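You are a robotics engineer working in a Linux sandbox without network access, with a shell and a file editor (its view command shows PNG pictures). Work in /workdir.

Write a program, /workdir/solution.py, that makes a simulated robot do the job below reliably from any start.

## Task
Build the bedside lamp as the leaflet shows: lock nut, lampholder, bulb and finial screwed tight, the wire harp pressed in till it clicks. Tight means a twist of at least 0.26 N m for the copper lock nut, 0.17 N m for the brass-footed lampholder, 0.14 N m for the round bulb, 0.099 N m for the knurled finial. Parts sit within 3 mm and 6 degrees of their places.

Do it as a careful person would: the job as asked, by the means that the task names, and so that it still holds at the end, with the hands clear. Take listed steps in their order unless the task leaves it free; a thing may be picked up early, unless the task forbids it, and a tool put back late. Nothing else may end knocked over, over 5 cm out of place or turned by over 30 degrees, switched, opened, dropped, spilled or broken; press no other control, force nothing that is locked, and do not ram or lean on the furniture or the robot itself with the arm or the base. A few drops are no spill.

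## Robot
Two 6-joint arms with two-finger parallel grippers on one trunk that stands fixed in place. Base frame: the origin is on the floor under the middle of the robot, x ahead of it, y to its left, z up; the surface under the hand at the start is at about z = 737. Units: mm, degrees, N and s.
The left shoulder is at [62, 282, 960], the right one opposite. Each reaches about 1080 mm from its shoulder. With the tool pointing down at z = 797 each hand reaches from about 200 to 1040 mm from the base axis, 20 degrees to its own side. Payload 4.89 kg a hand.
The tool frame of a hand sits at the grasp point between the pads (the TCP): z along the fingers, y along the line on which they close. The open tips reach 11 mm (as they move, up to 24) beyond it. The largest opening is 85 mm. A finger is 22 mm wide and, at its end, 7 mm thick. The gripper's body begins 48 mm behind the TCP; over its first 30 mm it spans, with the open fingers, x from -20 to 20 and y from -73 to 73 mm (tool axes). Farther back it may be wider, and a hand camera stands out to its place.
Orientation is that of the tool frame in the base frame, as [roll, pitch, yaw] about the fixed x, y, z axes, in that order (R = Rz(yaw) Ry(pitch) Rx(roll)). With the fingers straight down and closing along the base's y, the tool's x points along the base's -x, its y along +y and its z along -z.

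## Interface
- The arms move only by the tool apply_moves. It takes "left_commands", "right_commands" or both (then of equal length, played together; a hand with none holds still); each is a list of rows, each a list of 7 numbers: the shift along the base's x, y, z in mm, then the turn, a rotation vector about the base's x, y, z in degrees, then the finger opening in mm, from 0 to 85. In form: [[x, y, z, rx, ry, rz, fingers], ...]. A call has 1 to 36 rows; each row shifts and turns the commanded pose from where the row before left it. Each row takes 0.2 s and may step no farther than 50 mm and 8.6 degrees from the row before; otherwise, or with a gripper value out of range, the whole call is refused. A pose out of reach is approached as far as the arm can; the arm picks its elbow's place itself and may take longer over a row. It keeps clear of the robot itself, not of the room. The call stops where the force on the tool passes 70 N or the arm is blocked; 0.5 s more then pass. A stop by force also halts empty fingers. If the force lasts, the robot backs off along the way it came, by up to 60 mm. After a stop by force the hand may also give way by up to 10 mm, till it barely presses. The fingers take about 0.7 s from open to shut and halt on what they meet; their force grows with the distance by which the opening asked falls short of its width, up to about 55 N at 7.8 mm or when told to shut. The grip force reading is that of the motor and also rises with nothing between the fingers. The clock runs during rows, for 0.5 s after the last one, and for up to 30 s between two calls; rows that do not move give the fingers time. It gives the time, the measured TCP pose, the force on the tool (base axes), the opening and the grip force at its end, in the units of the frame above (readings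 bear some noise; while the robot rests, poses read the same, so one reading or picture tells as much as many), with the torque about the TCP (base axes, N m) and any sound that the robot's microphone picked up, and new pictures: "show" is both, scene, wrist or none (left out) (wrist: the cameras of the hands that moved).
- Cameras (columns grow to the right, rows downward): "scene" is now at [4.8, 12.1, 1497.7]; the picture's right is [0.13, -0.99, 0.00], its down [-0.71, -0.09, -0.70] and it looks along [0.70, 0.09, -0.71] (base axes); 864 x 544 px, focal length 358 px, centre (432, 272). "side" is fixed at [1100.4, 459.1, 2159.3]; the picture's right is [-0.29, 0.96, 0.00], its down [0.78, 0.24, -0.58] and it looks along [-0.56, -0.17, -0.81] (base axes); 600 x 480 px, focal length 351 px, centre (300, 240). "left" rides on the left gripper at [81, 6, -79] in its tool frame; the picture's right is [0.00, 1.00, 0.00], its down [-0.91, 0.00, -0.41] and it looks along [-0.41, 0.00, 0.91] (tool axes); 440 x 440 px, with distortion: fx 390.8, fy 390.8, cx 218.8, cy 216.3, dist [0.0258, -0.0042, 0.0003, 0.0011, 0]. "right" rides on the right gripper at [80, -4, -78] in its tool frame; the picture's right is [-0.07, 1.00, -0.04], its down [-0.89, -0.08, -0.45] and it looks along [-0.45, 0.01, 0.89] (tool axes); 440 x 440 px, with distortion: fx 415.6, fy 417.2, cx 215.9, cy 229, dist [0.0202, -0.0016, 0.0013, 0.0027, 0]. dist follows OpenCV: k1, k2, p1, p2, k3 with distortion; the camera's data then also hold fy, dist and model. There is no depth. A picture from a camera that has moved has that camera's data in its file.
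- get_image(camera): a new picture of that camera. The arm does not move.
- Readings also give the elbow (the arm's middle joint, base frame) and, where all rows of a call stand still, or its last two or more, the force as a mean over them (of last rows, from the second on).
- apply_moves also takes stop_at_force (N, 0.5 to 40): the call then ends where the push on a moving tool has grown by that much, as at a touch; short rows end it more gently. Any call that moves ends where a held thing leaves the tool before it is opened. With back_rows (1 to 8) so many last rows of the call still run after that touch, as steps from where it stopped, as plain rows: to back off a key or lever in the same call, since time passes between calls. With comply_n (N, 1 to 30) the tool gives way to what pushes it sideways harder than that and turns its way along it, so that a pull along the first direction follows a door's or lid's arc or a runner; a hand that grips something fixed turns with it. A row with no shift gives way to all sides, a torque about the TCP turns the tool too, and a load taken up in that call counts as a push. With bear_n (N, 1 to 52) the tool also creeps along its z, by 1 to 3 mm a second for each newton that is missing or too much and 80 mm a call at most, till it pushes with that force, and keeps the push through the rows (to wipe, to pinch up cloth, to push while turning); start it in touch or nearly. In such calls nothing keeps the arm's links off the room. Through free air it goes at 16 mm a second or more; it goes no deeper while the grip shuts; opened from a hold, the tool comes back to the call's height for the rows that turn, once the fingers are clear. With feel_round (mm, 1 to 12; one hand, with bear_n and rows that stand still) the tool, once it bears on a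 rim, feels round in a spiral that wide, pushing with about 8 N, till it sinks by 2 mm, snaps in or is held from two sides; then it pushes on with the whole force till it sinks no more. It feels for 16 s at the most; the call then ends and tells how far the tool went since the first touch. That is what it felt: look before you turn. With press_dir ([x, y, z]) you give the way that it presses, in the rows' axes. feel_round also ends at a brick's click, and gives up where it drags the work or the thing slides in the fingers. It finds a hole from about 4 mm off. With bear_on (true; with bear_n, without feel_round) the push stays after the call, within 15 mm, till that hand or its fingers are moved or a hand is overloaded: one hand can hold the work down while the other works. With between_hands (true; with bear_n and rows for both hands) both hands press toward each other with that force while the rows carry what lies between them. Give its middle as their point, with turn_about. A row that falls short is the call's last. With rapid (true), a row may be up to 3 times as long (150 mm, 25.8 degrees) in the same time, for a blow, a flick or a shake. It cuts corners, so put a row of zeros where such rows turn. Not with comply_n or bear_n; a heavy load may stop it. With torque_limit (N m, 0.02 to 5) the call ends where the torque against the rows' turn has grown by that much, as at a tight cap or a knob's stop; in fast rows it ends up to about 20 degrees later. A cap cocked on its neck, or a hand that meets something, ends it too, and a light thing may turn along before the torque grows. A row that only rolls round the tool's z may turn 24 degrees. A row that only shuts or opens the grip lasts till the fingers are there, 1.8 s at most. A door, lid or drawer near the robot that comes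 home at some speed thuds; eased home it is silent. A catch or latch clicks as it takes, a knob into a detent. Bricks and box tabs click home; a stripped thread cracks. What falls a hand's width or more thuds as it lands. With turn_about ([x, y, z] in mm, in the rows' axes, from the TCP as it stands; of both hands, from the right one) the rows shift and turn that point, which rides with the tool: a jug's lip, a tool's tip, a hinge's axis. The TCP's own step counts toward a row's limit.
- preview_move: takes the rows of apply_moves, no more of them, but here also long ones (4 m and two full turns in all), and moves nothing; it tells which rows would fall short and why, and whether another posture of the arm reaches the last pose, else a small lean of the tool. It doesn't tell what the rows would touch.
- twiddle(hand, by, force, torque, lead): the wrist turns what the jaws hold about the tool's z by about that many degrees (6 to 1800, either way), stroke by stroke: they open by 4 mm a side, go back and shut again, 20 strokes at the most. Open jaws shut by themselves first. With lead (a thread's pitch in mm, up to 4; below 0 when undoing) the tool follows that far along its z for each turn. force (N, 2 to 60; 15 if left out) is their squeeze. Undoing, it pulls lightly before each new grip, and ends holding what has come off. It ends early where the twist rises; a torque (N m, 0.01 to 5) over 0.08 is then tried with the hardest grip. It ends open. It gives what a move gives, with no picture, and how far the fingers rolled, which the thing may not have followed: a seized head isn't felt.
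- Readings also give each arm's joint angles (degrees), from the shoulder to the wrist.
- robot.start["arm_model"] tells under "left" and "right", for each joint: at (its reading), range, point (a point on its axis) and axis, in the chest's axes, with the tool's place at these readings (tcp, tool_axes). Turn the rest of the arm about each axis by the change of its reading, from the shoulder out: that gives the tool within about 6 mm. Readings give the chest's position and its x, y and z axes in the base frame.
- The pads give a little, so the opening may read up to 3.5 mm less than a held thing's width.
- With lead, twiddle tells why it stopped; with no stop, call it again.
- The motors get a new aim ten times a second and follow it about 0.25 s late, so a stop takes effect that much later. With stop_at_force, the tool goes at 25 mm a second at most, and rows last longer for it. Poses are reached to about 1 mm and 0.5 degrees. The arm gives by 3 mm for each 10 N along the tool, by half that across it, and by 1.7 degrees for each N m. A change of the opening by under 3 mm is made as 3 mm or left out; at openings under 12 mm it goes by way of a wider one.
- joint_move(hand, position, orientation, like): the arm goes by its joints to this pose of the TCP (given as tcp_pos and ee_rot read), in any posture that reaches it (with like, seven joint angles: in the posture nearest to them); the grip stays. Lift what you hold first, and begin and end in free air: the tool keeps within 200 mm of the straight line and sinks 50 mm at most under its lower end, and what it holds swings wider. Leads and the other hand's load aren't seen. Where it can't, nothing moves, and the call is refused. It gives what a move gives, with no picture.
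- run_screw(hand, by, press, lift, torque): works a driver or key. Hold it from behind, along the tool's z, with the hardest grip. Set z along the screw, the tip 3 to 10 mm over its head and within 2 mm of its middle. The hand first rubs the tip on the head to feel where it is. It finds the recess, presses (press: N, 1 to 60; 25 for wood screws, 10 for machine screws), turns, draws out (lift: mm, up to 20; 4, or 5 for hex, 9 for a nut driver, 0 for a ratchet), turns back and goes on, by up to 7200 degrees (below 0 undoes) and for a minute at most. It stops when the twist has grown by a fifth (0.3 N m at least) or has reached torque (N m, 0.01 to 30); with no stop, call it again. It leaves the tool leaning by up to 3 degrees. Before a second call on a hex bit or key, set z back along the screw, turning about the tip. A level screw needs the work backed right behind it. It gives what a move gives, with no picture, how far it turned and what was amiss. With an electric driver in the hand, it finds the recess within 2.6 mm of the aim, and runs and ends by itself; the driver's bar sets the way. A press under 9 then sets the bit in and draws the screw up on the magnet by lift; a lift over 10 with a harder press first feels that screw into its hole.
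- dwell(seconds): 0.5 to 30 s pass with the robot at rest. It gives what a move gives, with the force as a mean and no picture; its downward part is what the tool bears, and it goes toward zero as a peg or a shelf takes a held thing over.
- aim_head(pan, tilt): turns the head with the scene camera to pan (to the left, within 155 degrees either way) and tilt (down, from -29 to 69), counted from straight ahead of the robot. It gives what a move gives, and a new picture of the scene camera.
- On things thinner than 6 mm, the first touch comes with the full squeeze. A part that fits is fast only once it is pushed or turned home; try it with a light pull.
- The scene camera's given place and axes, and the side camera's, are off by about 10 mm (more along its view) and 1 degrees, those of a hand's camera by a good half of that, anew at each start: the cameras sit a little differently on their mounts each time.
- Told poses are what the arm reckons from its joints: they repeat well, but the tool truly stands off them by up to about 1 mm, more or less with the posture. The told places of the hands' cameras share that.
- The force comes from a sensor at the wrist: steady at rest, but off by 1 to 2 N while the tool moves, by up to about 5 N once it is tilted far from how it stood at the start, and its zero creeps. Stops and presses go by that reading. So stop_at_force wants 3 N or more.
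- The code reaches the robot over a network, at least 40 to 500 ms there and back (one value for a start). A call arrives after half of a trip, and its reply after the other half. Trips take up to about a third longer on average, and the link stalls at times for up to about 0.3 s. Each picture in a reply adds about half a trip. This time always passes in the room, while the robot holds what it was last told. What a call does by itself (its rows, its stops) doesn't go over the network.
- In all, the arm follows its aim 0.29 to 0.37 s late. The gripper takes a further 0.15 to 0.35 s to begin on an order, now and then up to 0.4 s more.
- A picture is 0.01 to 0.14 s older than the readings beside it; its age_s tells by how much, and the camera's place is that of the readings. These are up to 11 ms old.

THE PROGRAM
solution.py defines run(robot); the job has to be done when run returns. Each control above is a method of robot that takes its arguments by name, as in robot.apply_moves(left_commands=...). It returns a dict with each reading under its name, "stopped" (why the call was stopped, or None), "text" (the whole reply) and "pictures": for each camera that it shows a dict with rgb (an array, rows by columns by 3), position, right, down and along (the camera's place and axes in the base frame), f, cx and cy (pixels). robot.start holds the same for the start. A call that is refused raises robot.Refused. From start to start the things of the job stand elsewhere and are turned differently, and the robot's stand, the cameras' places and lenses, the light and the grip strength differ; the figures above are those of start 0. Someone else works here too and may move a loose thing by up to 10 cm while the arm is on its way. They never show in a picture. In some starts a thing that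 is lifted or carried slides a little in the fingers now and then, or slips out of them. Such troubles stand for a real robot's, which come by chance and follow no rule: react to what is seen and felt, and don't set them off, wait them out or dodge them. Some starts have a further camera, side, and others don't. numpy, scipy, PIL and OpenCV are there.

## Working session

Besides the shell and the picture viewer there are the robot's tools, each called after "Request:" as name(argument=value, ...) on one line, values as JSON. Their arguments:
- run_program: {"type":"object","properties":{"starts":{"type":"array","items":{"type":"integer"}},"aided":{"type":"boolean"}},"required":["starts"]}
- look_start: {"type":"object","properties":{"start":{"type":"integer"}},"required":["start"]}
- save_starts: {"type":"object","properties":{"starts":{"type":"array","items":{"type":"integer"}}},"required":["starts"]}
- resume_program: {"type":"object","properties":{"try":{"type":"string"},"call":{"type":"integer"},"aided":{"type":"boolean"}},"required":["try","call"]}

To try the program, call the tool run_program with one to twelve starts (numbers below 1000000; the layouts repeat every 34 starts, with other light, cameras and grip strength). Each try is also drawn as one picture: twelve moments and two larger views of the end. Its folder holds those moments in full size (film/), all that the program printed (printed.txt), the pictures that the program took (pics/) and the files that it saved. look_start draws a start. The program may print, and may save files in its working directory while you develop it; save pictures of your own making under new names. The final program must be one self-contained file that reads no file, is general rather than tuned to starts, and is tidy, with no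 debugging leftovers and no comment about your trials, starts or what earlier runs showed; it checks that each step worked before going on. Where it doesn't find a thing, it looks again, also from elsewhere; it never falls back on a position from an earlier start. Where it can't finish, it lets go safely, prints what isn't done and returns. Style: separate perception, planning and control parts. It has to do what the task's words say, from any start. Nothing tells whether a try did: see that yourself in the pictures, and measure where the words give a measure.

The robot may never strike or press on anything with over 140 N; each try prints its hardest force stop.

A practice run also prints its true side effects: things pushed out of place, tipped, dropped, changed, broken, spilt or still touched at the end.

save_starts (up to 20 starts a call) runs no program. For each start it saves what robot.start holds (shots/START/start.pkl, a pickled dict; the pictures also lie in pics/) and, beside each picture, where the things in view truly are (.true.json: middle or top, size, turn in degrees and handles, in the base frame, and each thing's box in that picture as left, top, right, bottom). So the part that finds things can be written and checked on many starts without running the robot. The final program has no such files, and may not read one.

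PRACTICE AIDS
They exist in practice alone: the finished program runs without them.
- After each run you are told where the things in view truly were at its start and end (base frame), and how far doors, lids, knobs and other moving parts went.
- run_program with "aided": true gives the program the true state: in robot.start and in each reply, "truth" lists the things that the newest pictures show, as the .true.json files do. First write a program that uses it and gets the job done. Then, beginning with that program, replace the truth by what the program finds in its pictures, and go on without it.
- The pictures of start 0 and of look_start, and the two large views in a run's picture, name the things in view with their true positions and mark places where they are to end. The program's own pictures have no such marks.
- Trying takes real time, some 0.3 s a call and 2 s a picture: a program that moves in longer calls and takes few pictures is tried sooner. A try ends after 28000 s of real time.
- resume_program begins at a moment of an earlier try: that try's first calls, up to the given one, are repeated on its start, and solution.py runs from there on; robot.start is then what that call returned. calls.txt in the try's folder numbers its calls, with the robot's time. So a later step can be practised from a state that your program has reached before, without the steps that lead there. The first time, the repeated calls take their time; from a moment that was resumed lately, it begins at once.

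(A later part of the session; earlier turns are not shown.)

```bash
cd /workdir && wc -l src/*.py dev/*.py && cat src/00_head.py src/10_models.py
```

```text
   134 src/00_head.py
   364 src/10_models.py
   750 src/20_perception.py
   513 src/30_planning.py
   257 src/40_control.py
   427 src/50_job.py
    33 dev/ba0.py
   161 dev/base0.py
    19 dev/build.py
  2446 dev/built.py
    50 dev/data.py
    16 dev/ed.py
    27 dev/exp_survey.py
  2562 dev/hooked.py
   117 dev/hooks.py
    24 dev/lay.py
    13 dev/lg.py
    17 dev/mont.py
    25 dev/ortho.py
     4 dev/pr.py
    35 dev/rl.py
    11 dev/t1.py
    13 dev/t10.py
    22 dev/t11.py
    15 dev/t2.py
    25 dev/t3.py
    23 dev/t4.py
    15 dev/t5.py
    82 dev/t6.py
    24 dev/t7.py
    24 dev/t8.py
    14 dev/t9.py
    16 dev/tab.py
    42 dev/tune.py
  8320 total
"""Builds the bedside lamp with a two-armed robot.

Sections: geometry, models (parts, hand, arm), perception, planning, control and the job.
Units are mm, degrees, N and N m; poses are in the robot's base frame unless said otherwise.
"""
import copy
import heapq
import itertools
from collections import Counter
from dataclasses import dataclass, field, replace
from functools import cached_property, lru_cache, partial

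import cv2
import numpy as np
from scipy.ndimage import median_filter
from scipy.optimize import least_squares
from scipy.spatial.distance import cdist
from scipy.spatial.transform import Rotation

# ======================================================================================
# Geometry
# ======================================================================================

X, Y, Z = np.eye(3)


def first(pair):
    return pair[0]


def unit(v):
    v = np.asarray(v, float)
    return v / (np.linalg.norm(v, axis=-1, keepdims=True) + 1e-12)


def length(v):
    return np.linalg.norm(v, axis=-1)


def level(v):
    """The part of a vector that lies in the table's plane."""
    return v * [1, 1, 0]


def turn(vector):
    """Rotation matrix of a rotation vector given in degrees."""
    return cv2.Rodrigues(np.radians(np.asarray(vector, float)))[0]


def turn_vector(matrix):
    return Rotation.from_matrix(matrix).as_rotvec(degrees=True)


def angle_between(a, b):
    return np.degrees(np.arctan2(length(np.cross(a, b)), np.dot(a, b)))


def swing(a, b):
    """The smallest rotation that takes direction a to direction b."""
    axis = np.cross(a, b)
    if length(axis) < 1e-9:
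        axis = np.cross(a, X if abs(unit(a)[0]) < 0.9 else Y)
    return turn(unit(axis) * angle_between(a, b))


def heading(yaw):
    return np.array([np.cos(np.radians(yaw)), np.sin(np.radians(yaw)), 0.0])


def bearing(v):
    return np.degrees(np.arctan2(v[1], v[0]))


def wrap(angle, period=360):
    return (angle + period / 2) % period - period / 2


class Pose:
    """A place p and an orientation R."""

    def __init__(self, p=(0, 0, 0), R=None):
        self.p = np.array(p, float)
        self.R = np.eye(3) if R is None else R

    def __matmul__(self, other):
        return Pose(self.p + self.R @ other.p, self.R @ other.R)

    def __call__(self, points):
        return np.asarray(points) @ self.R.T + self.p

    @property
    def inverse(self):
        return Pose(-self.p @ self.R, self.R.T)

    @property
    def axis(self):
        return self.R[:, 2]

    def shifted(self, shift):
        return Pose(self.p + shift, self.R)

    def turned(self, rotation, about):
        return Pose(about + rotation @ (self.p - about), rotation @ self.R)


def tool_axes(yaw, tilt=0.0):
    """A hand that closes level; tilt > 0 leans it with its camera below, < 0 with it above."""
    return turn(Z * yaw) @ turn(-Y * tilt) @ np.diag([-1.0, 1.0, -1.0])


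def tool_yaw(pose):
    return bearing(pose.R[:, 1]) - 90


class Leg:
    """A straight move of the tool that turns about the vertical by `spin` on the way."""

    def __init__(self, start, end, spin=None):
        self.start, self.end = start, end
        self.spin = wrap(tool_yaw(end) - tool_yaw(start)) if spin is None else spin
        self.lean = turn_vector(turn(-Z * self.spin) @ end.R @ start.R.T)

    def at(self, share):
        R = turn(Z * self.spin * share) @ turn(self.lean * share) @ self.start.R
        return Pose(self.start.p + share * (self.end.p - self.start.p), R)

    def steps(self, shift, angle):
        """How many steps of at most this shift and angle the move takes."""
        return max(length(self.end.p - self.start.p) / shift, length(self.lean + Z * self.spin) / angle)

    @cached_property
    def plumb(self):
        """Whether it only goes up or down."""
        return length((self.end.p - self.start.p)[:2]) < 4 and length(self.lean + Z * self.spin) < 2.5


# ======================================================================================
# Models: the parts
# ======================================================================================

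GRAIN = 2.5  # spacing of the sample points on a shape

# How each material looks beside the grey mat: log(red / green), log(blue / green), log(brightness).
MATERIALS = {
    'brass': (0.18, -0.56, -0.2), 'maple': (0.12, -0.28, 0.05), 'walnut': (0.24, -0.18, -0.62),
    'copper': (0.42, -0.31, -0.25), 'teal': (-0.52, 0.08, -0.45), 'linen': (0.04, -0.1, 0.0),
    'beech': (0.2, -0.28, -0.05), 'white': (0.0, 0.01, 0.45), 'steel': (0.0, -0.01, 0.15),
    'black': (-0.01, 0.04, -0.95),
}
MATERIAL_NAMES = [*MATERIALS, 'hole']


def _shares(size):
    count = max(1, int(np.ceil(size / GRAIN)))
    return (np.arange(count) + 0.5) / count


def lathe(profile, material, pose=Pose(), sides=32, stretch=(1, 1, 1)):
    """Edge and surface samples of a turned solid.

    The profile is a closed loop of (radius, height[, material from here on]) that runs out
    along the bottom, up the outside and back along the top; the closing piece is the bore.
    Where a material is named, a line shows. An edge sample holds its place, its span, the normals
    of its two faces and whether it is a line; a surface sample its place, area vector and material.
    """
    ring = np.array([heading((k + 0.5) * 360 / sides) for k in range(sides)])
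    grid = pose(np.array([(ring * v[0] + Z * v[1]) * stretch for v in profile]))
    above = np.roll(grid, -1, 0)
    beside, opposite = np.roll(grid, -1, 1), np.roll(above, -1, 1)
    areas = np.cross(opposite - grid, above - beside) / 2
    normals = unit(areas)
    paints = list(itertools.accumulate(profile, lambda last, v: v[2] if len(v) > 2 else last, initial=material))[1:]
    paints[-1] = 'hole'
    edges, skin = [], []
    bore = len(profile) - 1
    for i in range(len(profile)):
        rim = (beside[i], normals[min(i, bore - 1)], normals[max(i - 1, 0)], len(profile[i]) > 2 or i in (0, bore))
        rib = (above[i], normals[i], np.roll(normals[i], 1, 0), False)
        for end, first, second, seam in (rim, rib) if i < bore else (rim,):
            span = end - grid[i]
            sharp = seam | ((first * second).sum(1) < 0.72)
            shares = _shares(length(span).max())
            edges += [np.c_[grid[i] + s * span, span / len(shares), first, second, sharp] for s in shares if span.any()]
        across = max(length(beside[i] - grid[i]).max(), length(opposite[i] - above[i]).max())
        cells = list(itertools.product(_shares(length(above[i] - grid[i]).max()), _shares(across)))
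        for a, b in cells if across else ():
            points = (1 - a) * ((1 - b) * grid[i] + b * beside[i]) + a * ((1 - b) * above[i] + b * opposite[i])
            skin.append(np.c_[points, areas[i] / len(cells), np.full(sides, MATERIAL_NAMES.index(paints[i]))])
    return np.vstack(edges), np.vstack(skin)


def tube(bore, radius, low, high, material, pose=Pose(), **options):
    return lathe([(bore, low), (radius, low), (radius, high), (bore, high)], material, pose, **options)


def box(low, high, material):
    half = (np.array(high) - low) / 2
    middle = Pose((half + low) * [1, 1, 0])
    return tube(0, 2 ** 0.5, low[2], high[2], material, middle, sides=4, stretch=(half[0], half[1], 1))


def wire(points, radius, material):
    points = np.array(points, float)
    pieces = []
        edges, skin = tube(0, radius, 0, length(b - a), material, Pose(a, swing(Z, b - a)), sides=10)
        pieces.append((edges[abs(unit(edges[:, 3:6]) @ unit(b - a)) > 0.9], skin))
    return pieces


def arc(radius, centre, low, high, count=10):
    """Profile points of a sphere between two heights."""
    angles = np.linspace(*np.arcsin((np.array([low, high]) - centre) / radius), count)
    return [(round(radius * np.cos(a), 3), centre + radius * np.sin(a)) for a in angles]


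class Shape:
    """Solids joined into one body, at the kit's nominal size."""

    def __init__(self, *solids):
        self.edges = np.vstack([edges for edges, _ in solids])
        self.skin = skin = np.vstack([skin for _, skin in solids])
        self.points = skin[:, :3]
        outside = length(skin[:, 3:6]) * (skin[:, 6] < len(MATERIALS))
        self.spots = skin[np.sort(np.random.default_rng(0).choice(len(skin), 400, p=outside / outside.sum()))]
        self.middle = (self.edges[:, :3].min(0) + self.edges[:, :3].max(0)) / 2
        self.height = self.edges[:, 2].max()
        self.reach = length(self.points - self.middle).max()

    def solid(self, pose=Pose()):
        """The shape as one solid of a larger body."""
        edges, skin = self.edges.copy(), self.skin.copy()
        for table, width in ((edges, 12), (skin, 6)):
            table[:, :width] = (table[:, :width].reshape(-1, 3) @ pose.R.T).reshape(-1, width)
            table[:, :3] += pose.p
        return edges, skin


BORE = 5.45
FOOT_RADIUS, FOOT_HEIGHT, ROD_RADIUS, ROD_TOP = 62, 22, 4.9, 189.5
SOCKET_X, SOCKET_TOP = 36, 16
HARP_HUB, HARP_TOP = 124.5, 135
SHADE_HUB = 92
GLOBE_RADIUS, GLOBE_CENTRE = 22.6, 47.8

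FOOT = Shape(lathe([(0, 0), (FOOT_RADIUS, 0), (FOOT_RADIUS, 11), (48, 18), (25, FOOT_HEIGHT),
                    (ROD_RADIUS, FOOT_HEIGHT, 'brass'), (ROD_RADIUS, ROD_TOP), (0, ROD_TOP)], 'walnut', sides=48))
CUP = Shape(lathe([(BORE, 0), (28, 0), (28, 7.6), (20, 10), (11, 12), (BORE, 12)], 'brass'))
BARREL = Shape(lathe([(BORE, 0), (19.2, 0), (24, 7.4), (24, 20.6), (19.2, 28), (BORE, 28)], 'maple'))
RING = Shape(lathe([(BORE, 0), (14.3, 0), (14.3, 7.2), (13.6, 8), (BORE, 8)], 'brass'))
BALL = Shape(lathe([(BORE, 0), *arc(26.1, 22, 0, 44), (BORE, 44)], 'teal'))
CONE = Shape(lathe([(BORE, 0), (21, 0), (21, 8.7), (11.9, 26), (BORE, 26)], 'walnut'))
SLEEVE = Shape(tube(BORE, 10, 0, 14, 'black'))
NUT = Shape(tube(5.15, 11.4, 0, 10, 'copper'))
SADDLE = Shape(tube(BORE, 10.4, 0, 9, 'steel'), box((8, -6.3, 0), (42.2, 6.3, 2.8), 'steel'),
               box((-42.2, -6.3, 0), (-8, 6.3, 2.8), 'steel'),
               *(tube(2.55, 6.3, 2.8, SOCKET_TOP, 'steel', Pose(X * x), sides=20) for x in (-SOCKET_X, SOCKET_X)))
HOLDER = Shape(lathe([(5.1, 0), (12.5, 0), (15.5, 4), (15.5, 9, 'white'), (15.5, 42), (7.5, 42)], 'brass'))
BULB = Shape(lathe([(0, 0), (2.9, 0), (4.5, 2.5), (4.5, 13), (7.1, 18), (8.1, 24.8, 'white'),
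                    *arc(GLOBE_RADIUS, GLOBE_CENTRE, 28.5, 70, 13), (0, 70.4)], 'steel'))
FINIAL = Shape(lathe([(3.1, 0), (9, 0), (9, 8.5), (3.8, 12.3), (6.8, 16.8), (6.8, 19.8), (0, 27.7)], 'brass', sides=20))
HARP_BOW = ((SOCKET_X, 0), (35.7, 26), (42, 64), (34.9, 97.7), (29.2, 104.9), (9, 119.3))
HARP = Shape(tube(0, 9, 115.3, HARP_HUB, 'brass', sides=20), tube(0, 2.8, HARP_HUB, HARP_TOP, 'brass', sides=12),
             *(piece for side in (-1, 1) for piece in wire([(side * x, 0, z) for x, z in HARP_BOW], 1.9, 'brass')))
BLOCK = Shape(box((-82, -18, 0), (82, 18, 31), 'beech'))
SHADE = Shape(lathe([(72, 0), (74, 0), (74, 5.5, 'linen'), (50, 89, 'teal'), (49.6, 96), (46.7, 96)], 'teal', sides=48),
              tube(3.65, 11, SHADE_HUB - 3, SHADE_HUB, 'brass', sides=20),
              *(piece for yaw in (0, 120, 240)
                for piece in wire([heading(yaw) * r + Z * (SHADE_HUB - 1) for r in (11, 48)], 1.9, 'brass')))
HARP_IN_BLOCK = (-30.5, 0, 4)
LEAFLET_LENGTH = 350

# The work place, measured from the block that is screwed to it: x away from the robot, y to its left.
MAT = np.array([(-283, -123), (95, 525)])
OWN_BENCH = np.array([(-305, -290), (260, 580)])


def neighbours_height(x, y):
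    """How high the things of the neighbouring work places may stand: a rack, and leaflets that lean back."""
    left, right = np.clip(1.75 * (x + 70), 0, 310) * (y > 598), np.clip(1.75 * (x - 60), 0, 310) * (y < -265)
    return np.maximum(left + right, 135 * (((y > 582) & (x < -90)) | (y > 620) | (y < -480)))


@dataclass(eq=False)
class Hold:
    """A round stretch of a part on which the pads can bear: its width and the ends of its axis."""
    width: float
    ends: np.ndarray
    cost: float = 0


def waist(width, low, high, x=0, cost=0):
    return Hold(width, np.array([(x, 0, low), (x, 0, high)]), cost)


@dataclass(eq=False)
class Kind:
    """A kind of part. Its own z is up on the finished lamp."""
    name: str
    shape: Shape
    holds: list = field(default_factory=lambda: [waist(0, 0, 0)])
    squeeze: float = 85  # by how much less than its width the fingers are asked to close
    rests: tuple = (0,)  # tilts in which it is laid out
    fallen: tuple = ()  # further tilts in which it may come to rest
    period: int = 0  # turn about z after which it looks the same; 0 if round
    reversible: bool = False  # the same either way up
    rolls: tuple = ()  # if it is a sphere: the tilts worth trying
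    perches: bool = False  # sits so loosely on its thread that it is started before it is let go


KINDS = {kind.name: kind for kind in (
    Kind('foot', FOOT, [waist(10, 172, 189)]),
    Kind('block', BLOCK, period=180),
    Kind('cup', CUP, [waist(54, 0, 7.6)], fallen=(90, 162, 180)),
    Kind('barrel', BARREL, [waist(46, 7.4, 20.6)], fallen=(90,), reversible=True),
    Kind('ring', RING, [waist(28.5, 0, 8)], fallen=(90,), reversible=True),
    Kind('ball', BALL, [waist(50, 18, 26)], fallen=(45, 90), reversible=True, rolls=(0, 30, 45, 60, 75, 90)),
    Kind('cone', CONE, [waist(40, 0, 8.7)], fallen=(90, 118, 180)),
    Kind('sleeve', SLEEVE, [waist(19, 0, 14)], fallen=(90,), reversible=True),
    Kind('saddle', SADDLE, [waist(20, 0, 9), *(waist(12.6, 0, SOCKET_TOP, x, 40) for x in (-SOCKET_X, SOCKET_X))],
         fallen=(90, 180), period=180),
    Kind('nut', NUT, [waist(23, 0, 10)], fallen=(90,), reversible=True),
    Kind('lampholder', HOLDER, [waist(31, 20, 40)], rests=(90,), fallen=(0, 180), perches=True),
    Kind('bulb', BULB, [waist(45, GLOBE_CENTRE - 4, GLOBE_CENTRE + 4)], squeeze=5, rests=(70, 107),
         rolls=(52, 70, 88, 107)),
    Kind('harp', HARP, [waist(18, 115.3, HARP_HUB), waist(5.6, HARP_HUB, HARP_TOP, cost=25)], fallen=(86,), period=180),
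    Kind('shade', SHADE, [Hold(4, np.outer((19, 35), heading(yaw)) + Z * (SHADE_HUB - 1)) for yaw in (0, 120, 240)],
         period=120),
    Kind('finial', FINIAL, [waist(17.8, 0, 8.5)], squeeze=5, rests=(100,), fallen=(0,), perches=True),
)}


@dataclass
class Thread:
    pitch: float
    travel: float  # from where the part rests when it is set on, down to its seat
    tight: float  # the twist that the task asks for


@dataclass
class Step:
    """One panel of the leaflet. Heights are those of the part's underside over the table."""
    kind: Kind
    seat: float
    entry: float = ROD_TOP  # where it first meets what it goes on
    thread: Thread = None

    @property
    def landing(self):
        return self.seat + (self.thread.travel if self.thread else 0)


STEPS = [Step(KINDS[name], *rest) for name, *rest in (
    ('cup', 22), ('barrel', 34), ('ring', 62), ('ball', 70), ('ring', 114), ('cone', 122), ('sleeve', 148),
    ('saddle', 162),
    ('nut', 171, ROD_TOP, Thread(1.0, 7.2, 0.26)),
    ('lampholder', 182.8, ROD_TOP, Thread(1.0, 4.4, 0.17)),
    ('bulb', 206.6, 225, Thread(2.8, 7.8, 0.14)),
    ('harp', 165.4, 162 + SOCKET_TOP),
    ('shade', 202.4, 213),
    ('finial', 293.4, 300.5, Thread(1.0, 6.5, 0.099)),
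)]


class Thing:
    """A part of some kind, at a pose and a scale."""

    def __init__(self, kind, pose, scale):
        self.kind, self.shape, self.pose, self.scale = kind, kind.shape, pose, scale
        self.middle = self.place(self.shape.middle)
        self.handle = self.place(kind.holds[0].ends.mean(0))
        self.reach = self.shape.reach * scale

    def place(self, points):
        return self.pose(np.asarray(points) * self.scale)

    @cached_property
    def points(self):
        return self.place(self.shape.points)

    @cached_property
    def footprint(self):
        return cv2.convexHull(self.points[:, :2].astype('f'))

    @property
    def tilt(self):
        return angle_between(self.pose.axis, Z)

    @property
    def lying(self):
        return abs(self.pose.axis[2]) < 0.95

    def at(self, pose):
        return Thing(self.kind, pose, self.scale)

    def resting(self, spot):
        """The thing with its middle over the spot and its lowest point at the spot's height."""
        low = self.place(self.shape.edges[:, :3])[:, 2].min()
        return self.at(self.pose.shifted(spot - np.r_[self.middle[:2], low]))

    def flipped(self):
        return self.at(self.pose.turned(turn(self.pose.R[:, 0] * 180), self.middle))


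# ======================================================================================
# Models: the robot
# ======================================================================================

SIDES = {'left': 1, 'right': -1}
WIDE_OPEN = 85
PAD_HALF, PAD_LENGTH, PAD_THICK = 11, 37, 7
ARM_BASE = np.array([60.0, 420.0, 960.0])  # of the left arm; the right one is its mirror image
UPPER_ARM, FOREARM, WRIST_SIDE, WRIST_LINK, HAND_LENGTH = 425, 392, 134, 100, 242
JOINT_RANGE = np.array([(-60, 80), (-40, 105), (14, 150), (20, 215), (22, 142), (-172, 172)])  # as far as used
HAND_SPHERES = np.array([(0, 0, -5, 45), (0, 0, -60, 72), (0, 0, -110, 62), (0, 0, -180, 52), (82, 0, -95, 34)])
HAND_CAMERA = np.array([80, 0, -77])
HAND_GAZE = np.array([-0.37, 0, 0.93])  # the middle of what the camera sees beside the fingers
LINK_RADIUS = 50


def fingertip(opening):
    """How far beyond the tool's centre point the fingers reach."""
    return -33 + np.sqrt(57 ** 2 - (opening / 2 - 6) ** 2)


def finger_boxes(opening):
    """Opposite corners of the pads, of their backs and of the last joints."""
    tip, half = fingertip(opening), opening / 2
    return [((-x, side * half, tip - far), (x, side * (half + thick), tip - near))
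            for x, thick, near, far in ((PAD_HALF, PAD_THICK, 0, PAD_LENGTH), (PAD_HALF, 14, 7, 45), (19, 30, 40, 55))
            for side in (-1, 1)]


def box_points(boxes, spacing):
    """Points on the faces of boxes."""
    points = []
    for corners in boxes:
        lines = [np.linspace(a, b, int(abs(b - a) / spacing) + 2) for a, b in zip(*corners)]
        grid = np.stack(np.meshgrid(*lines), -1).reshape(-1, 3)
        points.append(grid[((grid == corners[0]) | (grid == corners[1])).any(1)])
    return np.vstack(points)


HAND_POINTS = np.vstack([
    [38 * heading(yaw) - Z * back for yaw in range(0, 360, 12) for back in range(96, 225, 9)],  # the body
    box_points([((-20, -26, -62), (20, 26, -48)), ((-20, -38, -78), (20, 38, -62)),
                ((-31, -42, -100), (31, 42, -78)),  # the palm
                ((-58, -20, -120), (-30, 20, -81)), ((36, -12, -140), (80, 12, -108)),  # the plug and the bracket
                ((64, -21, -112), (88, 21, -74)), ((80, -21, -112), (101, 21, -80))], 9)])  # the camera


@lru_cache(maxsize=None)
def finger_points(opening):
    """Points on the fingers and on the outer links that drive them."""
    boxes, tip = finger_boxes(opening), fingertip(opening)
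    crank = np.radians(33) - np.arcsin((opening / 2 - 6) / 57)
    knuckle = (37 + 32 * np.cos(crank), -82 + 32 * np.sin(crank))
    links = np.vstack([np.linspace((opening / 2 + 31, tip - 47), knuckle, 8), np.linspace(knuckle, (42, -98), 5)])
    return np.vstack([box_points(boxes[:4], 4), box_points(boxes[4:], 7),
                      [(x, side * y, z) for y, z in links for side in (-1, 1) for x in (-14, -7, 0, 7, 14)]])


@dataclass
class Posture:
    joints: np.ndarray
    links: np.ndarray  # centres of the spheres that hold the forearm and the wrist
    tool: Pose

    @property
    def spheres(self):
        return np.vstack([np.c_[self.links, np.full(len(self.links), LINK_RADIUS)],
                          np.c_[self.tool(HAND_SPHERES[:, :3]), HAND_SPHERES[:, 3]]])


def shoulder(hand):
    return ARM_BASE * [1, SIDES[hand], 1]


def posture(hand, tool, slack=0):
    """The arm's elbow-up posture for a tool pose, or None if that is out of the joints' range."""
    mirror = np.array([1, SIDES[hand], 1])
    z, x = tool.axis * mirror, tool.R[:, 0] * mirror
    wrist = tool.p * mirror - HAND_LENGTH * z - ARM_BASE
    swivel = bearing(wrist) + np.degrees(np.arcsin(min(WRIST_SIDE / length(wrist[:2]), 1)))
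    out, side = heading(swivel), heading(swivel + 90)
    pitch = np.arctan2(-z[2], z @ out)
    link = np.sin(pitch) * out + np.cos(pitch) * Z
    ahead, up = (wrist - WRIST_LINK * link) @ out, wrist[2] - WRIST_LINK * link[2]
    bend = np.arccos(np.clip((ahead ** 2 + up ** 2 - UPPER_ARM ** 2 - FOREARM ** 2) / (2 * UPPER_ARM * FOREARM), -1, 1))
    lift = np.arctan2(ahead, up) - np.arctan2(FOREARM * np.sin(bend), UPPER_ARM + FOREARM * np.cos(bend))
    roll = np.arctan2(np.linalg.det([link, x, z]), -link @ x)
    joints = np.r_[-swivel, np.degrees([lift, bend, lift + bend + np.pi / 2 - pitch, np.arccos(-z @ side), roll])]
    if (joints < JOINT_RANGE[:, 0] - slack).any() or (joints > JOINT_RANGE[:, 1] + slack).any():
        return None
    elbow, end = UPPER_ARM * (np.sin(lift) * out + np.cos(lift) * Z), ahead * out + up * Z
    links = [end + (elbow - end) * share for share in (1, 0.8, 0.6, 0.4, 0.2, 0)]
    links += [end - side * WRIST_SIDE / 2, wrist - 115 * link, wrist - 50 * link, wrist - 15 * z]
    return Posture(joints, (np.array(links) + ARM_BASE) * mirror, tool)
```

```bash
cd /workdir && cat src/50_job.py
```

```text
# ======================================================================================
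# The job
# ======================================================================================

ATTEMPTS = 7  # at each step
SEARCH_ORDER = ('shade', 'harp', 'cup', 'barrel', 'ball', 'cone', 'nut', 'ring', 'bulb', 'lampholder', 'saddle',
                'sleeve', 'finial')  # the most telling first, so that they are not taken for others


class Job:
    def __init__(self, robot):
        readings = dict(robot.start)
        self.arms = {hand: Arm(robot, readings, hand) for hand in SIDES}
        self.scene = Scene()
        self.steps = list(STEPS)  # those still to do
        self.mounted = None  # the part of the present step, once it is on the lamp
        self.at_lamp = False  # whether the lamp has been worked on since it was last checked
        self.last_seen = None  # where a part was when it went missing
        self.harp_home = None

    # ---- Moving about

    def travel(self, arm, goal, opening=None):
        """Takes the arm to a pose, after the other has made way unless it holds something."""
        other = self.arms[other_hand(arm.hand)]
        if not other.grasp and length(other.pose.p - parking(other.hand).p) > 10:
            self.drive(other, parking(other.hand))
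        self.drive(arm, goal, opening)

    def drive(self, arm, goal, opening=None):
        other = self.arms[other_hand(arm.hand)]
        legs = plan_route(Terrain(self.scene), arm.hand, arm.aim, goal, opening or arm.opening,
                          arm.grasp and arm.grasp.held, posture(other.hand, other.pose, slack=180).spheres)
        if not legs:
            raise Snag(f'the {arm.hand} hand has no free way')
        if opening and abs(opening - arm.fingers) > 2:
            if len(legs) > 1 and legs[0].plumb:
                arm.follow([legs.pop(0)])
            arm.set_fingers(opening)
        arm.follow(legs, 0.75 if arm.grasp else 1)
        if arm.grasp and not arm.holds(arm.grasp.width):
            raise Snag(f'the {arm.grasp.held.kind.name} has slipped')

    def rise(self, arm):
        """Lifts the hand straight up to where it can look at what is under it."""
        rise = max((up for up in range(15, HOVER + 1, 10) if posture(arm.hand, arm.pose.shifted(Z * up), 3)), default=10)
        arm.follow([Leg(arm.aim, arm.aim.shifted(Z * rise))], 0.5)

    def look_from(self, hand, poses):
        views = []
        for pose in poses:
            self.travel(self.arms[hand], pose, WIDE_OPEN)
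            views.append(self.arms[hand].look())
        return views

    def look_at(self, target, distance, tilts=(-15, 10, 35), count=2):
        return self.look_from(*plan_looks(self.scene, target, distance, tilts, count))

    def sweep(self):
        """Pictures of the whole kit."""
        top = max((thing.points[:, 2].max() for thing in self.scene.things(self.scene.leaflet)), default=0)
        height = max(self.scene.table + 310, top + 40)
        return [view for hand in ('right', 'left') for view in self.look_from(hand, survey_poses(hand, height))]

    # ---- Finding things

    def survey(self):
        """Calibrates the cameras and finds the table, the fixtures, the lamp's foot and the parts."""
        scene = self.scene = Scene()
        views = self.sweep()
        by_camera = {arm.camera: [view for view in views if view.camera is arm.camera] for arm in self.arms.values()}
        spots = np.vstack([calibrate(*pair) for pair in by_camera.items()])
        for pair in by_camera.items():
            balance(*pair)
        scene.leaflet = find_leaflet(spots, scene.table)
        search = Search(views, scene.things())
        score, scene.lamp = search.find(KINDS['foot'], scene, (0,), Freedom((15, 15, 10), scale=0.04))
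        if score < LIKELY:
            raise Snag("the lamp's foot is not to be seen")
        scene.table, scene.scale = scene.lamp.pose.p[2], scene.lamp.scale
        search.claim(scene.lamp)
        score, scene.block = search.find(KINDS['block'], scene, (0,))
        if score < LIKELY:
            raise Snag("the harp's block is not to be seen")
        search.claim(scene.block)
        doubtful = self.collect(search, fallen=False)
        scene.refine(by_camera)
        scene.surroundings = Terrain.around(scene.bench)
        self.confirm(doubtful)
        self.restock()

    def missing(self):
        """The kinds of the parts that are still needed and whose place is not known."""
        known = [*self.scene.loose, self.mounted, *(arm.load for arm in self.arms.values())]
        lacking = Counter(step.kind for step in self.steps) - Counter(thing.kind for thing in known if thing)
        return sorted(lacking.elements(), key=lambda kind: SEARCH_ORDER.index(kind.name))

    def collect(self, search, fallen):
        """Adds the missing parts that the search finds to the scene; returns those of which it is not sure."""
        doubtful = []
        for kind in self.missing():
            score, thing = harp_in(self.scene.block, search.sight) if kind.name == 'harp' else (0, None)
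            if score < LIKELY:
                score, thing = search.find(kind, self.scene, kind.rests + kind.fallen * fallen)
            if score > LIKELY:
                self.scene.swap(None, thing)
                if score > SURE:
                    search.claim(thing)
                if score <= SURE or kind.name == 'bulb':
                    doubtful.append(thing)
        return doubtful

    def confirm(self, doubtful):
        """Looks closely at doubtful finds, and keeps what bears the look."""
        scene = self.scene
        for thing in doubtful:
            views = self.look_at(thing.middle, 170, count=3)
            search = Search(views, scene.things(*doubtful))
            score, found = search.find(thing.kind, scene, thing.kind.rests + thing.kind.fallen, hints=[thing])
            scene.swap(thing, found if score > CONFIRMED else None)
            if score <= CONFIRMED:
                scene.mistaken.append(thing)

    def restock(self):
        """Finds the missing parts: round where one was last seen, then all over the table, then from closer by."""
        scene = self.scene
        rounds = [self.sweep] + [partial(self.look_at, spot, 240) for spot in search_spots(scene)]
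        if self.last_seen is not None:
            rounds.insert(0, partial(self.look_at, np.r_[self.last_seen[:2], scene.table], 330, count=3))
        for take_views in rounds:
            if self.missing():
                search = Search(take_views(), scene.things())
                for _ in range(3):
                    doubtful = self.collect(search, fallen=True)
                    self.confirm(doubtful)
                    if not doubtful:
                        break
        self.last_seen, scene.mistaken = None, []
        if self.missing():
            raise Snag(f'the {self.missing()[0].name} is not to be seen')

    def check_lamp(self, step):
        """Finds the lamp again, and the present step's part if that is on it."""
        scene = self.scene
        views = self.look_at(scene.lamp.place(Z * (step.landing + step.kind.shape.height)), 240, (30, 10), 3)
        backing, lamp = locate_lamp(Sight(views, scene.things(scene.lamp)), scene.lamp)
        if backing < BACKED / 2:
            backing, lamp = Search(self.sweep(), scene.things(scene.lamp)).find(scene.lamp.kind, scene, (0,))
        if backing < BACKED / 2:
            raise Snag('the lamp does not stand where it can be seen')
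        scene.lamp = lamp
        score, part = find_on_lamp(Sight(views, [lamp]), scene, step)
        self.mounted, self.at_lamp = part if score > CONFIRMED else None, False

    # ---- Handling parts

    def take(self, grasp):
        """Hovers over a part, aims afresh by what it sees there, and grips it; returns the arm."""
        scene, arm, thing = self.scene, self.arms[grasp.hand], grasp.thing
        self.travel(arm, grasp.tool.shifted(Z * HOVER), grasp.opening)
        seen = sight_resting(Sight([arm.look()], scene.things(thing)), thing)
        if thing is scene.lamp:
            self.at_lamp, scene.lamp = True, seen or thing
        else:
            scene.swap(thing, seen)
        self.last_seen = thing.middle
        grasp = seen and length(seen.handle - thing.handle) < 6 and regrasp(grasp, seen, scene.table)
        if not grasp or Leg(arm.pose, grasp.tool).steps(1e9, 12) > 1:
            raise Snag(f'the {thing.kind.name} is not where it was')
        arm.close_on(grasp)
        scene.swap(seen, None)
        if thing.kind.name == 'harp' and not self.harp_home and not seen.lying:
            self.harp_home = seen.pose
        return arm

    def sight_load(self, arm, views):
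        backing, held = locate_held(views, arm.grasp.held)
        if backing > BACKED:
            arm.grasp = replace(arm.grasp, held=held)

    def leave(self, arm, expected):
        """Lets go of the part and looks whether it rests as expected."""
        scene = self.scene
        arm.let_go()
        self.last_seen = expected.middle
        self.rise(arm)
        scene.swap(None, sight_resting(Sight([arm.look()], scene.things()), expected))

    def set_down(self, arm, goal):
        self.travel(arm, arm.grasp.tool_for(goal).shifted(Z * 30))
        self.sight_load(arm, [arm.look()])
        arm.settle(arm.grasp.tool_for(goal).shifted(Z * 25))
        arm.feel(arm.aim.shifted(-Z * 29), slowly=9)
        self.leave(arm, comes_to_rest(arm.load, self.scene.table))

    def shift(self, move):
        """Moves a part to another spot, or turns it where it lies by closing the fingers on it."""
        arm = self.take(move.grasp)
        if move.goal:
            self.rise(arm)
            self.set_down(arm, move.goal)
        else:
            self.leave(arm, arm.load)

    def put_back(self, arm):
        """Frees a hand: the harp goes back into its block, anything else on a free spot."""
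        scene, load = self.scene, arm.load
        if load.kind.name == 'foot' or not arm.holds(arm.grasp.width) and arm.opening < arm.grasp.width:
            self.last_seen = load.middle
            arm.let_go()
        elif load.kind.name == 'harp' and self.harp_home:
            mouth = self.harp_home.shifted(Z * (BLOCK.height - HARP_IN_BLOCK[2]) * scene.scale)
            self.travel(arm, arm.grasp.tool_for(mouth).shifted(Z * 12))
            self.sight_load(arm, [arm.look()])
            enter(arm, mouth, 6)
            lower(arm, self.harp_home.p[2])
            self.leave(arm, arm.load)
        else:
            terrain = Terrain(scene)
            rest = comes_to_rest(arm.grasp.thing, scene.table)
            options = plan_set_down(terrain, free_spots(scene, terrain, load.reach), arm.grasp, rest.pose.R)
            self.set_down(arm, options[0][1] if options else arm.grasp.thing.pose)

    def make_room(self, thing):
        """Frees a part that no hand can get at: holds the harp aside, or moves a neighbour away."""
        scene = self.scene
        near = sorted((other for other in scene.loose if other is not thing
                       and length(other.middle - thing.middle) < other.reach + 130),
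                      key=lambda other: length(other.middle - thing.middle) - other.reach)
        for other in near:
            moves = other.kind.name == 'harp' and plan_harp_aside(scene, other, thing)
            if moves:
                helper = self.take(moves[0].grasp)
                self.rise(helper)
                self.travel(helper, helper.grasp.tool_for(moves[0].goal))
                self.shift(moves[1])
                return self.put_back(helper)
        for other in near:
            move = other.kind.name != 'harp' and plan_shifting(scene, plan_grasps(scene, other))
            if move:
                return self.shift(move)
        self.last_seen = thing.middle
        scene.swap(thing, None)
        raise Snag(f'no hand can get at the {thing.kind.name}')

    # ---- Building

    def bring_lamp_near(self, clear_way):
        """Draws the lamp to where a hand can work on it from above; moves parts out of its way only if asked to."""
        scene = self.scene
        for _ in range(12):
            if reach_of(scene.lamp.pose.p)[0] < WORKING_REACH:
                break
            site, in_way = plan_site(scene)
            if site is None or (in_way and not clear_way):
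                break
            scene.site = site
            if in_way:
                move = next(filter(None, (plan_shifting(scene, plan_grasps(scene, part)) for part in in_way)), None)
                self.shift(move) if move else self.make_room(in_way[0])
            else:
                self.slide_lamp(site)
        scene.site = None

    def slide_lamp(self, site):
        scene = self.scene
        grasp = plan_sliding(scene, site)
        if not grasp:
            raise Snag('no hand can move the lamp')
        arm = self.take(grasp)
        height = arm.pose.p[2]
        arm.shift(Z * 9)
        blocked = arm.feel(arm.aim.shifted(level(site - scene.lamp.pose.p)), force=3 * TOUCH)
        arm.shift(Z * (height - arm.aim.p[2]))
        scene.lamp = scene.lamp.at(Pose(np.r_[arm.load.handle[:2], scene.lamp.pose.p[2]], scene.lamp.pose.R))
        arm.let_go()
        self.rise(arm)
        if blocked:
            raise Snag('the lamp met something on its way')
        self.at_lamp = False

    def fetch(self, step):
        """Gets the step's part into a hand so that it can go on the lamp; returns the arm."""
        scene = self.scene
        for _ in range(8):
            self.restock()
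            parts = [thing for thing in scene.loose if thing.kind is step.kind]
            moves = [move for move in (plan_part(scene, step, part) for part in parts) if move]
            move = min(moves, key=lambda option: (option.goal is not None, option.grasp.cost), default=None)
            if move and not move.goal and not move.grasp.nudges:
                arm = self.take(move.grasp)
                self.rise(arm)
                return arm
            if move:
                self.shift(move)
            elif reach_of(scene.lamp.pose.p)[0] > WORKING_REACH and plan_grasps(scene, parts[0]):
                self.bring_lamp_near(clear_way=True)
            else:
                self.make_room(parts[0])
        raise Snag(f'the {step.kind.name} cannot be brought into a good grip')

    def sight_lamp(self, arm, views):
        """Updates the lamp's place and the part's place in the hand from the same pictures."""
        scene = self.scene
        self.sight_load(arm, views[-2:] if len(views) < 3 else views[-1:])
        backing, lamp = locate_lamp(Sight(views), scene.lamp)
        if backing < BACKED:
            raise Snag('the lamp is not where it was')
        scene.lamp = lamp

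    def put_on(self, step, arm):
        """Brings the held part over the lamp, lines it up by sight, sets it on and lets go."""
        scene, kind = self.scene, step.kind
        cost, yaw = plan_seating(scene, Terrain(scene), step, arm.grasp)
        if cost == np.inf:
            raise Snag(f'the {kind.name} lies badly in the hand')
        views = []
        for pose in plan_sightings(scene, arm.grasp, scene.on_lamp(kind, step.entry, yaw)):
            self.travel(arm, pose)
            views.append(arm.look())
        self.at_lamp = True
        self.sight_lamp(arm, views)
        self.travel(arm, arm.grasp.tool_for(scene.on_lamp(kind, scene.lamp.shape.height + 25, yaw).pose))
        if scene.lamp.shape.height > step.entry + 10:
            if arm.feel(arm.grasp.tool_for(scene.on_lamp(kind, step.entry + 9, yaw).pose), slowly=0):
                raise Snag(f'the {kind.name} met the lamp too early')
            self.sight_lamp(arm, views + [arm.look()])
        mouth = scene.on_lamp(kind, step.entry, yaw).pose
        if kind.perches:
            start_thread(arm, mouth, step.thread)
        else:
            enter(arm, mouth, 5)
            if kind.name != 'harp':
                lower(arm, scene.on_lamp(kind, step.landing).pose.p[2])
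            elif not press_till_click(arm):
                raise Snag('the harp did not click')
        arm.let_go()
        self.rise(arm)
        score, self.mounted = find_on_lamp(Sight([arm.look()], [scene.lamp]), scene, step)
        if score < CONFIRMED or not sits_right(scene, step, self.mounted):
            self.check_lamp(step)

    def screw_home(self, step):
        """Centres a hand on the part that rests on its thread and screws it tight."""
        scene, thread = self.scene, step.thread
        grasp = plan_screwing(scene, self.mounted)
        arm = self.arms[grasp.hand]
        self.at_lamp = True
        self.travel(arm, grasp.tool.turned(turn(-Z * 110), grasp.tool.p).shifted(Z * 35), grasp.opening + 20)
        views = [arm.look()]
        for _ in range(2):
            arm.roll(-120, 23)
            arm.rest()
            views.append(arm.look())
        part = centre_on_lamp(Sight(views), scene, self.mounted)
        grasp = plan_screwing(scene, part)
        arm.settle(Pose(grasp.tool.p + Z * 35, tool_axes(tool_yaw(arm.pose))))
        if arm.feel(Pose(grasp.tool.p, arm.pose.R)):
            raise Snag(f'the hand met something above the {step.kind.name}')
        arm.settle(Pose(grasp.tool.p, tool_axes(tool_yaw(arm.pose))))
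        twist = screw_down(arm, grasp, thread, thread.travel / thread.pitch * 360 - 300 * step.kind.perches)
        arm.set_fingers(grasp.opening + 10)
        self.rise(arm)
        score, self.mounted = find_on_lamp(Sight([arm.look()], [scene.lamp]), scene, step)
        if score < CONFIRMED or not sits_right(scene, step, self.mounted, home=True):
            self.check_lamp(step)
        if not self.mounted or not sits_right(scene, step, self.mounted, home=True):
            raise Snag(f'the {step.kind.name} is tight but not down on its seat')
        print(f'The {step.kind.name} is tight at {twist:.2f} N m.')

    def build(self, step):
        """Carries out one step of the leaflet, from wherever an earlier attempt left it."""
        scene = self.scene
        if self.mounted and not sits_right(scene, step, self.mounted):
            scene.swap(None, self.mounted)
            self.mounted = None
        if not self.mounted:
            if not scene.lamp.kind.period:
                self.bring_lamp_near(clear_way=step.kind.name == 'saddle')
            self.put_on(step, self.fetch(step))
            if not self.mounted or not sits_right(scene, step, self.mounted):
                raise Snag(f'the {step.kind.name} does not sit in its place')
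        if step.thread:
            self.screw_home(step)
        scene.lamp = scene.lamp_with(step.kind, step.seat, self.mounted.pose.R)
        self.steps, self.mounted, self.at_lamp = self.steps[1:], None, False

    def free_hands(self):
        for arm in sorted(self.arms.values(), key=lambda one: bool(one.grasp and one.load.kind.name == 'harp')):
            if arm.grasp:
                self.put_back(arm)
            elif arm.fingers < arm.opening - 1:
                arm.set_fingers(arm.opening + FINGER_ROOM)

    def persist(self, action):
        """Tries an action till it works, putting things in order between the attempts; tells whether it did."""
        for _ in range(ATTEMPTS):
            try:
                self.free_hands()
                if self.at_lamp:
                    self.check_lamp(self.steps[0])
                action()
                return True
            except Snag as snag:
                print(f'Snag: {snag}.')
        return False

    def withdraw(self):
        """Lets go of everything and takes the hands clear."""
        for action in (self.free_hands, *(partial(self.drive, arm, parking(hand)) for hand, arm in self.arms.items())):
            try:
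                action()
            except Snag as snag:
                print(f'Snag while clearing the hands: {snag}.')

    def run(self):
        going = self.persist(self.survey)
        while going and self.steps:
            going = self.persist(partial(self.build, self.steps[0]))
        self.withdraw()
        print('Not done: ' + ', '.join(step.kind.name for step in self.steps) + '.' if self.steps else 'The lamp is built.')


def run(robot):
    Job(robot).run()
```

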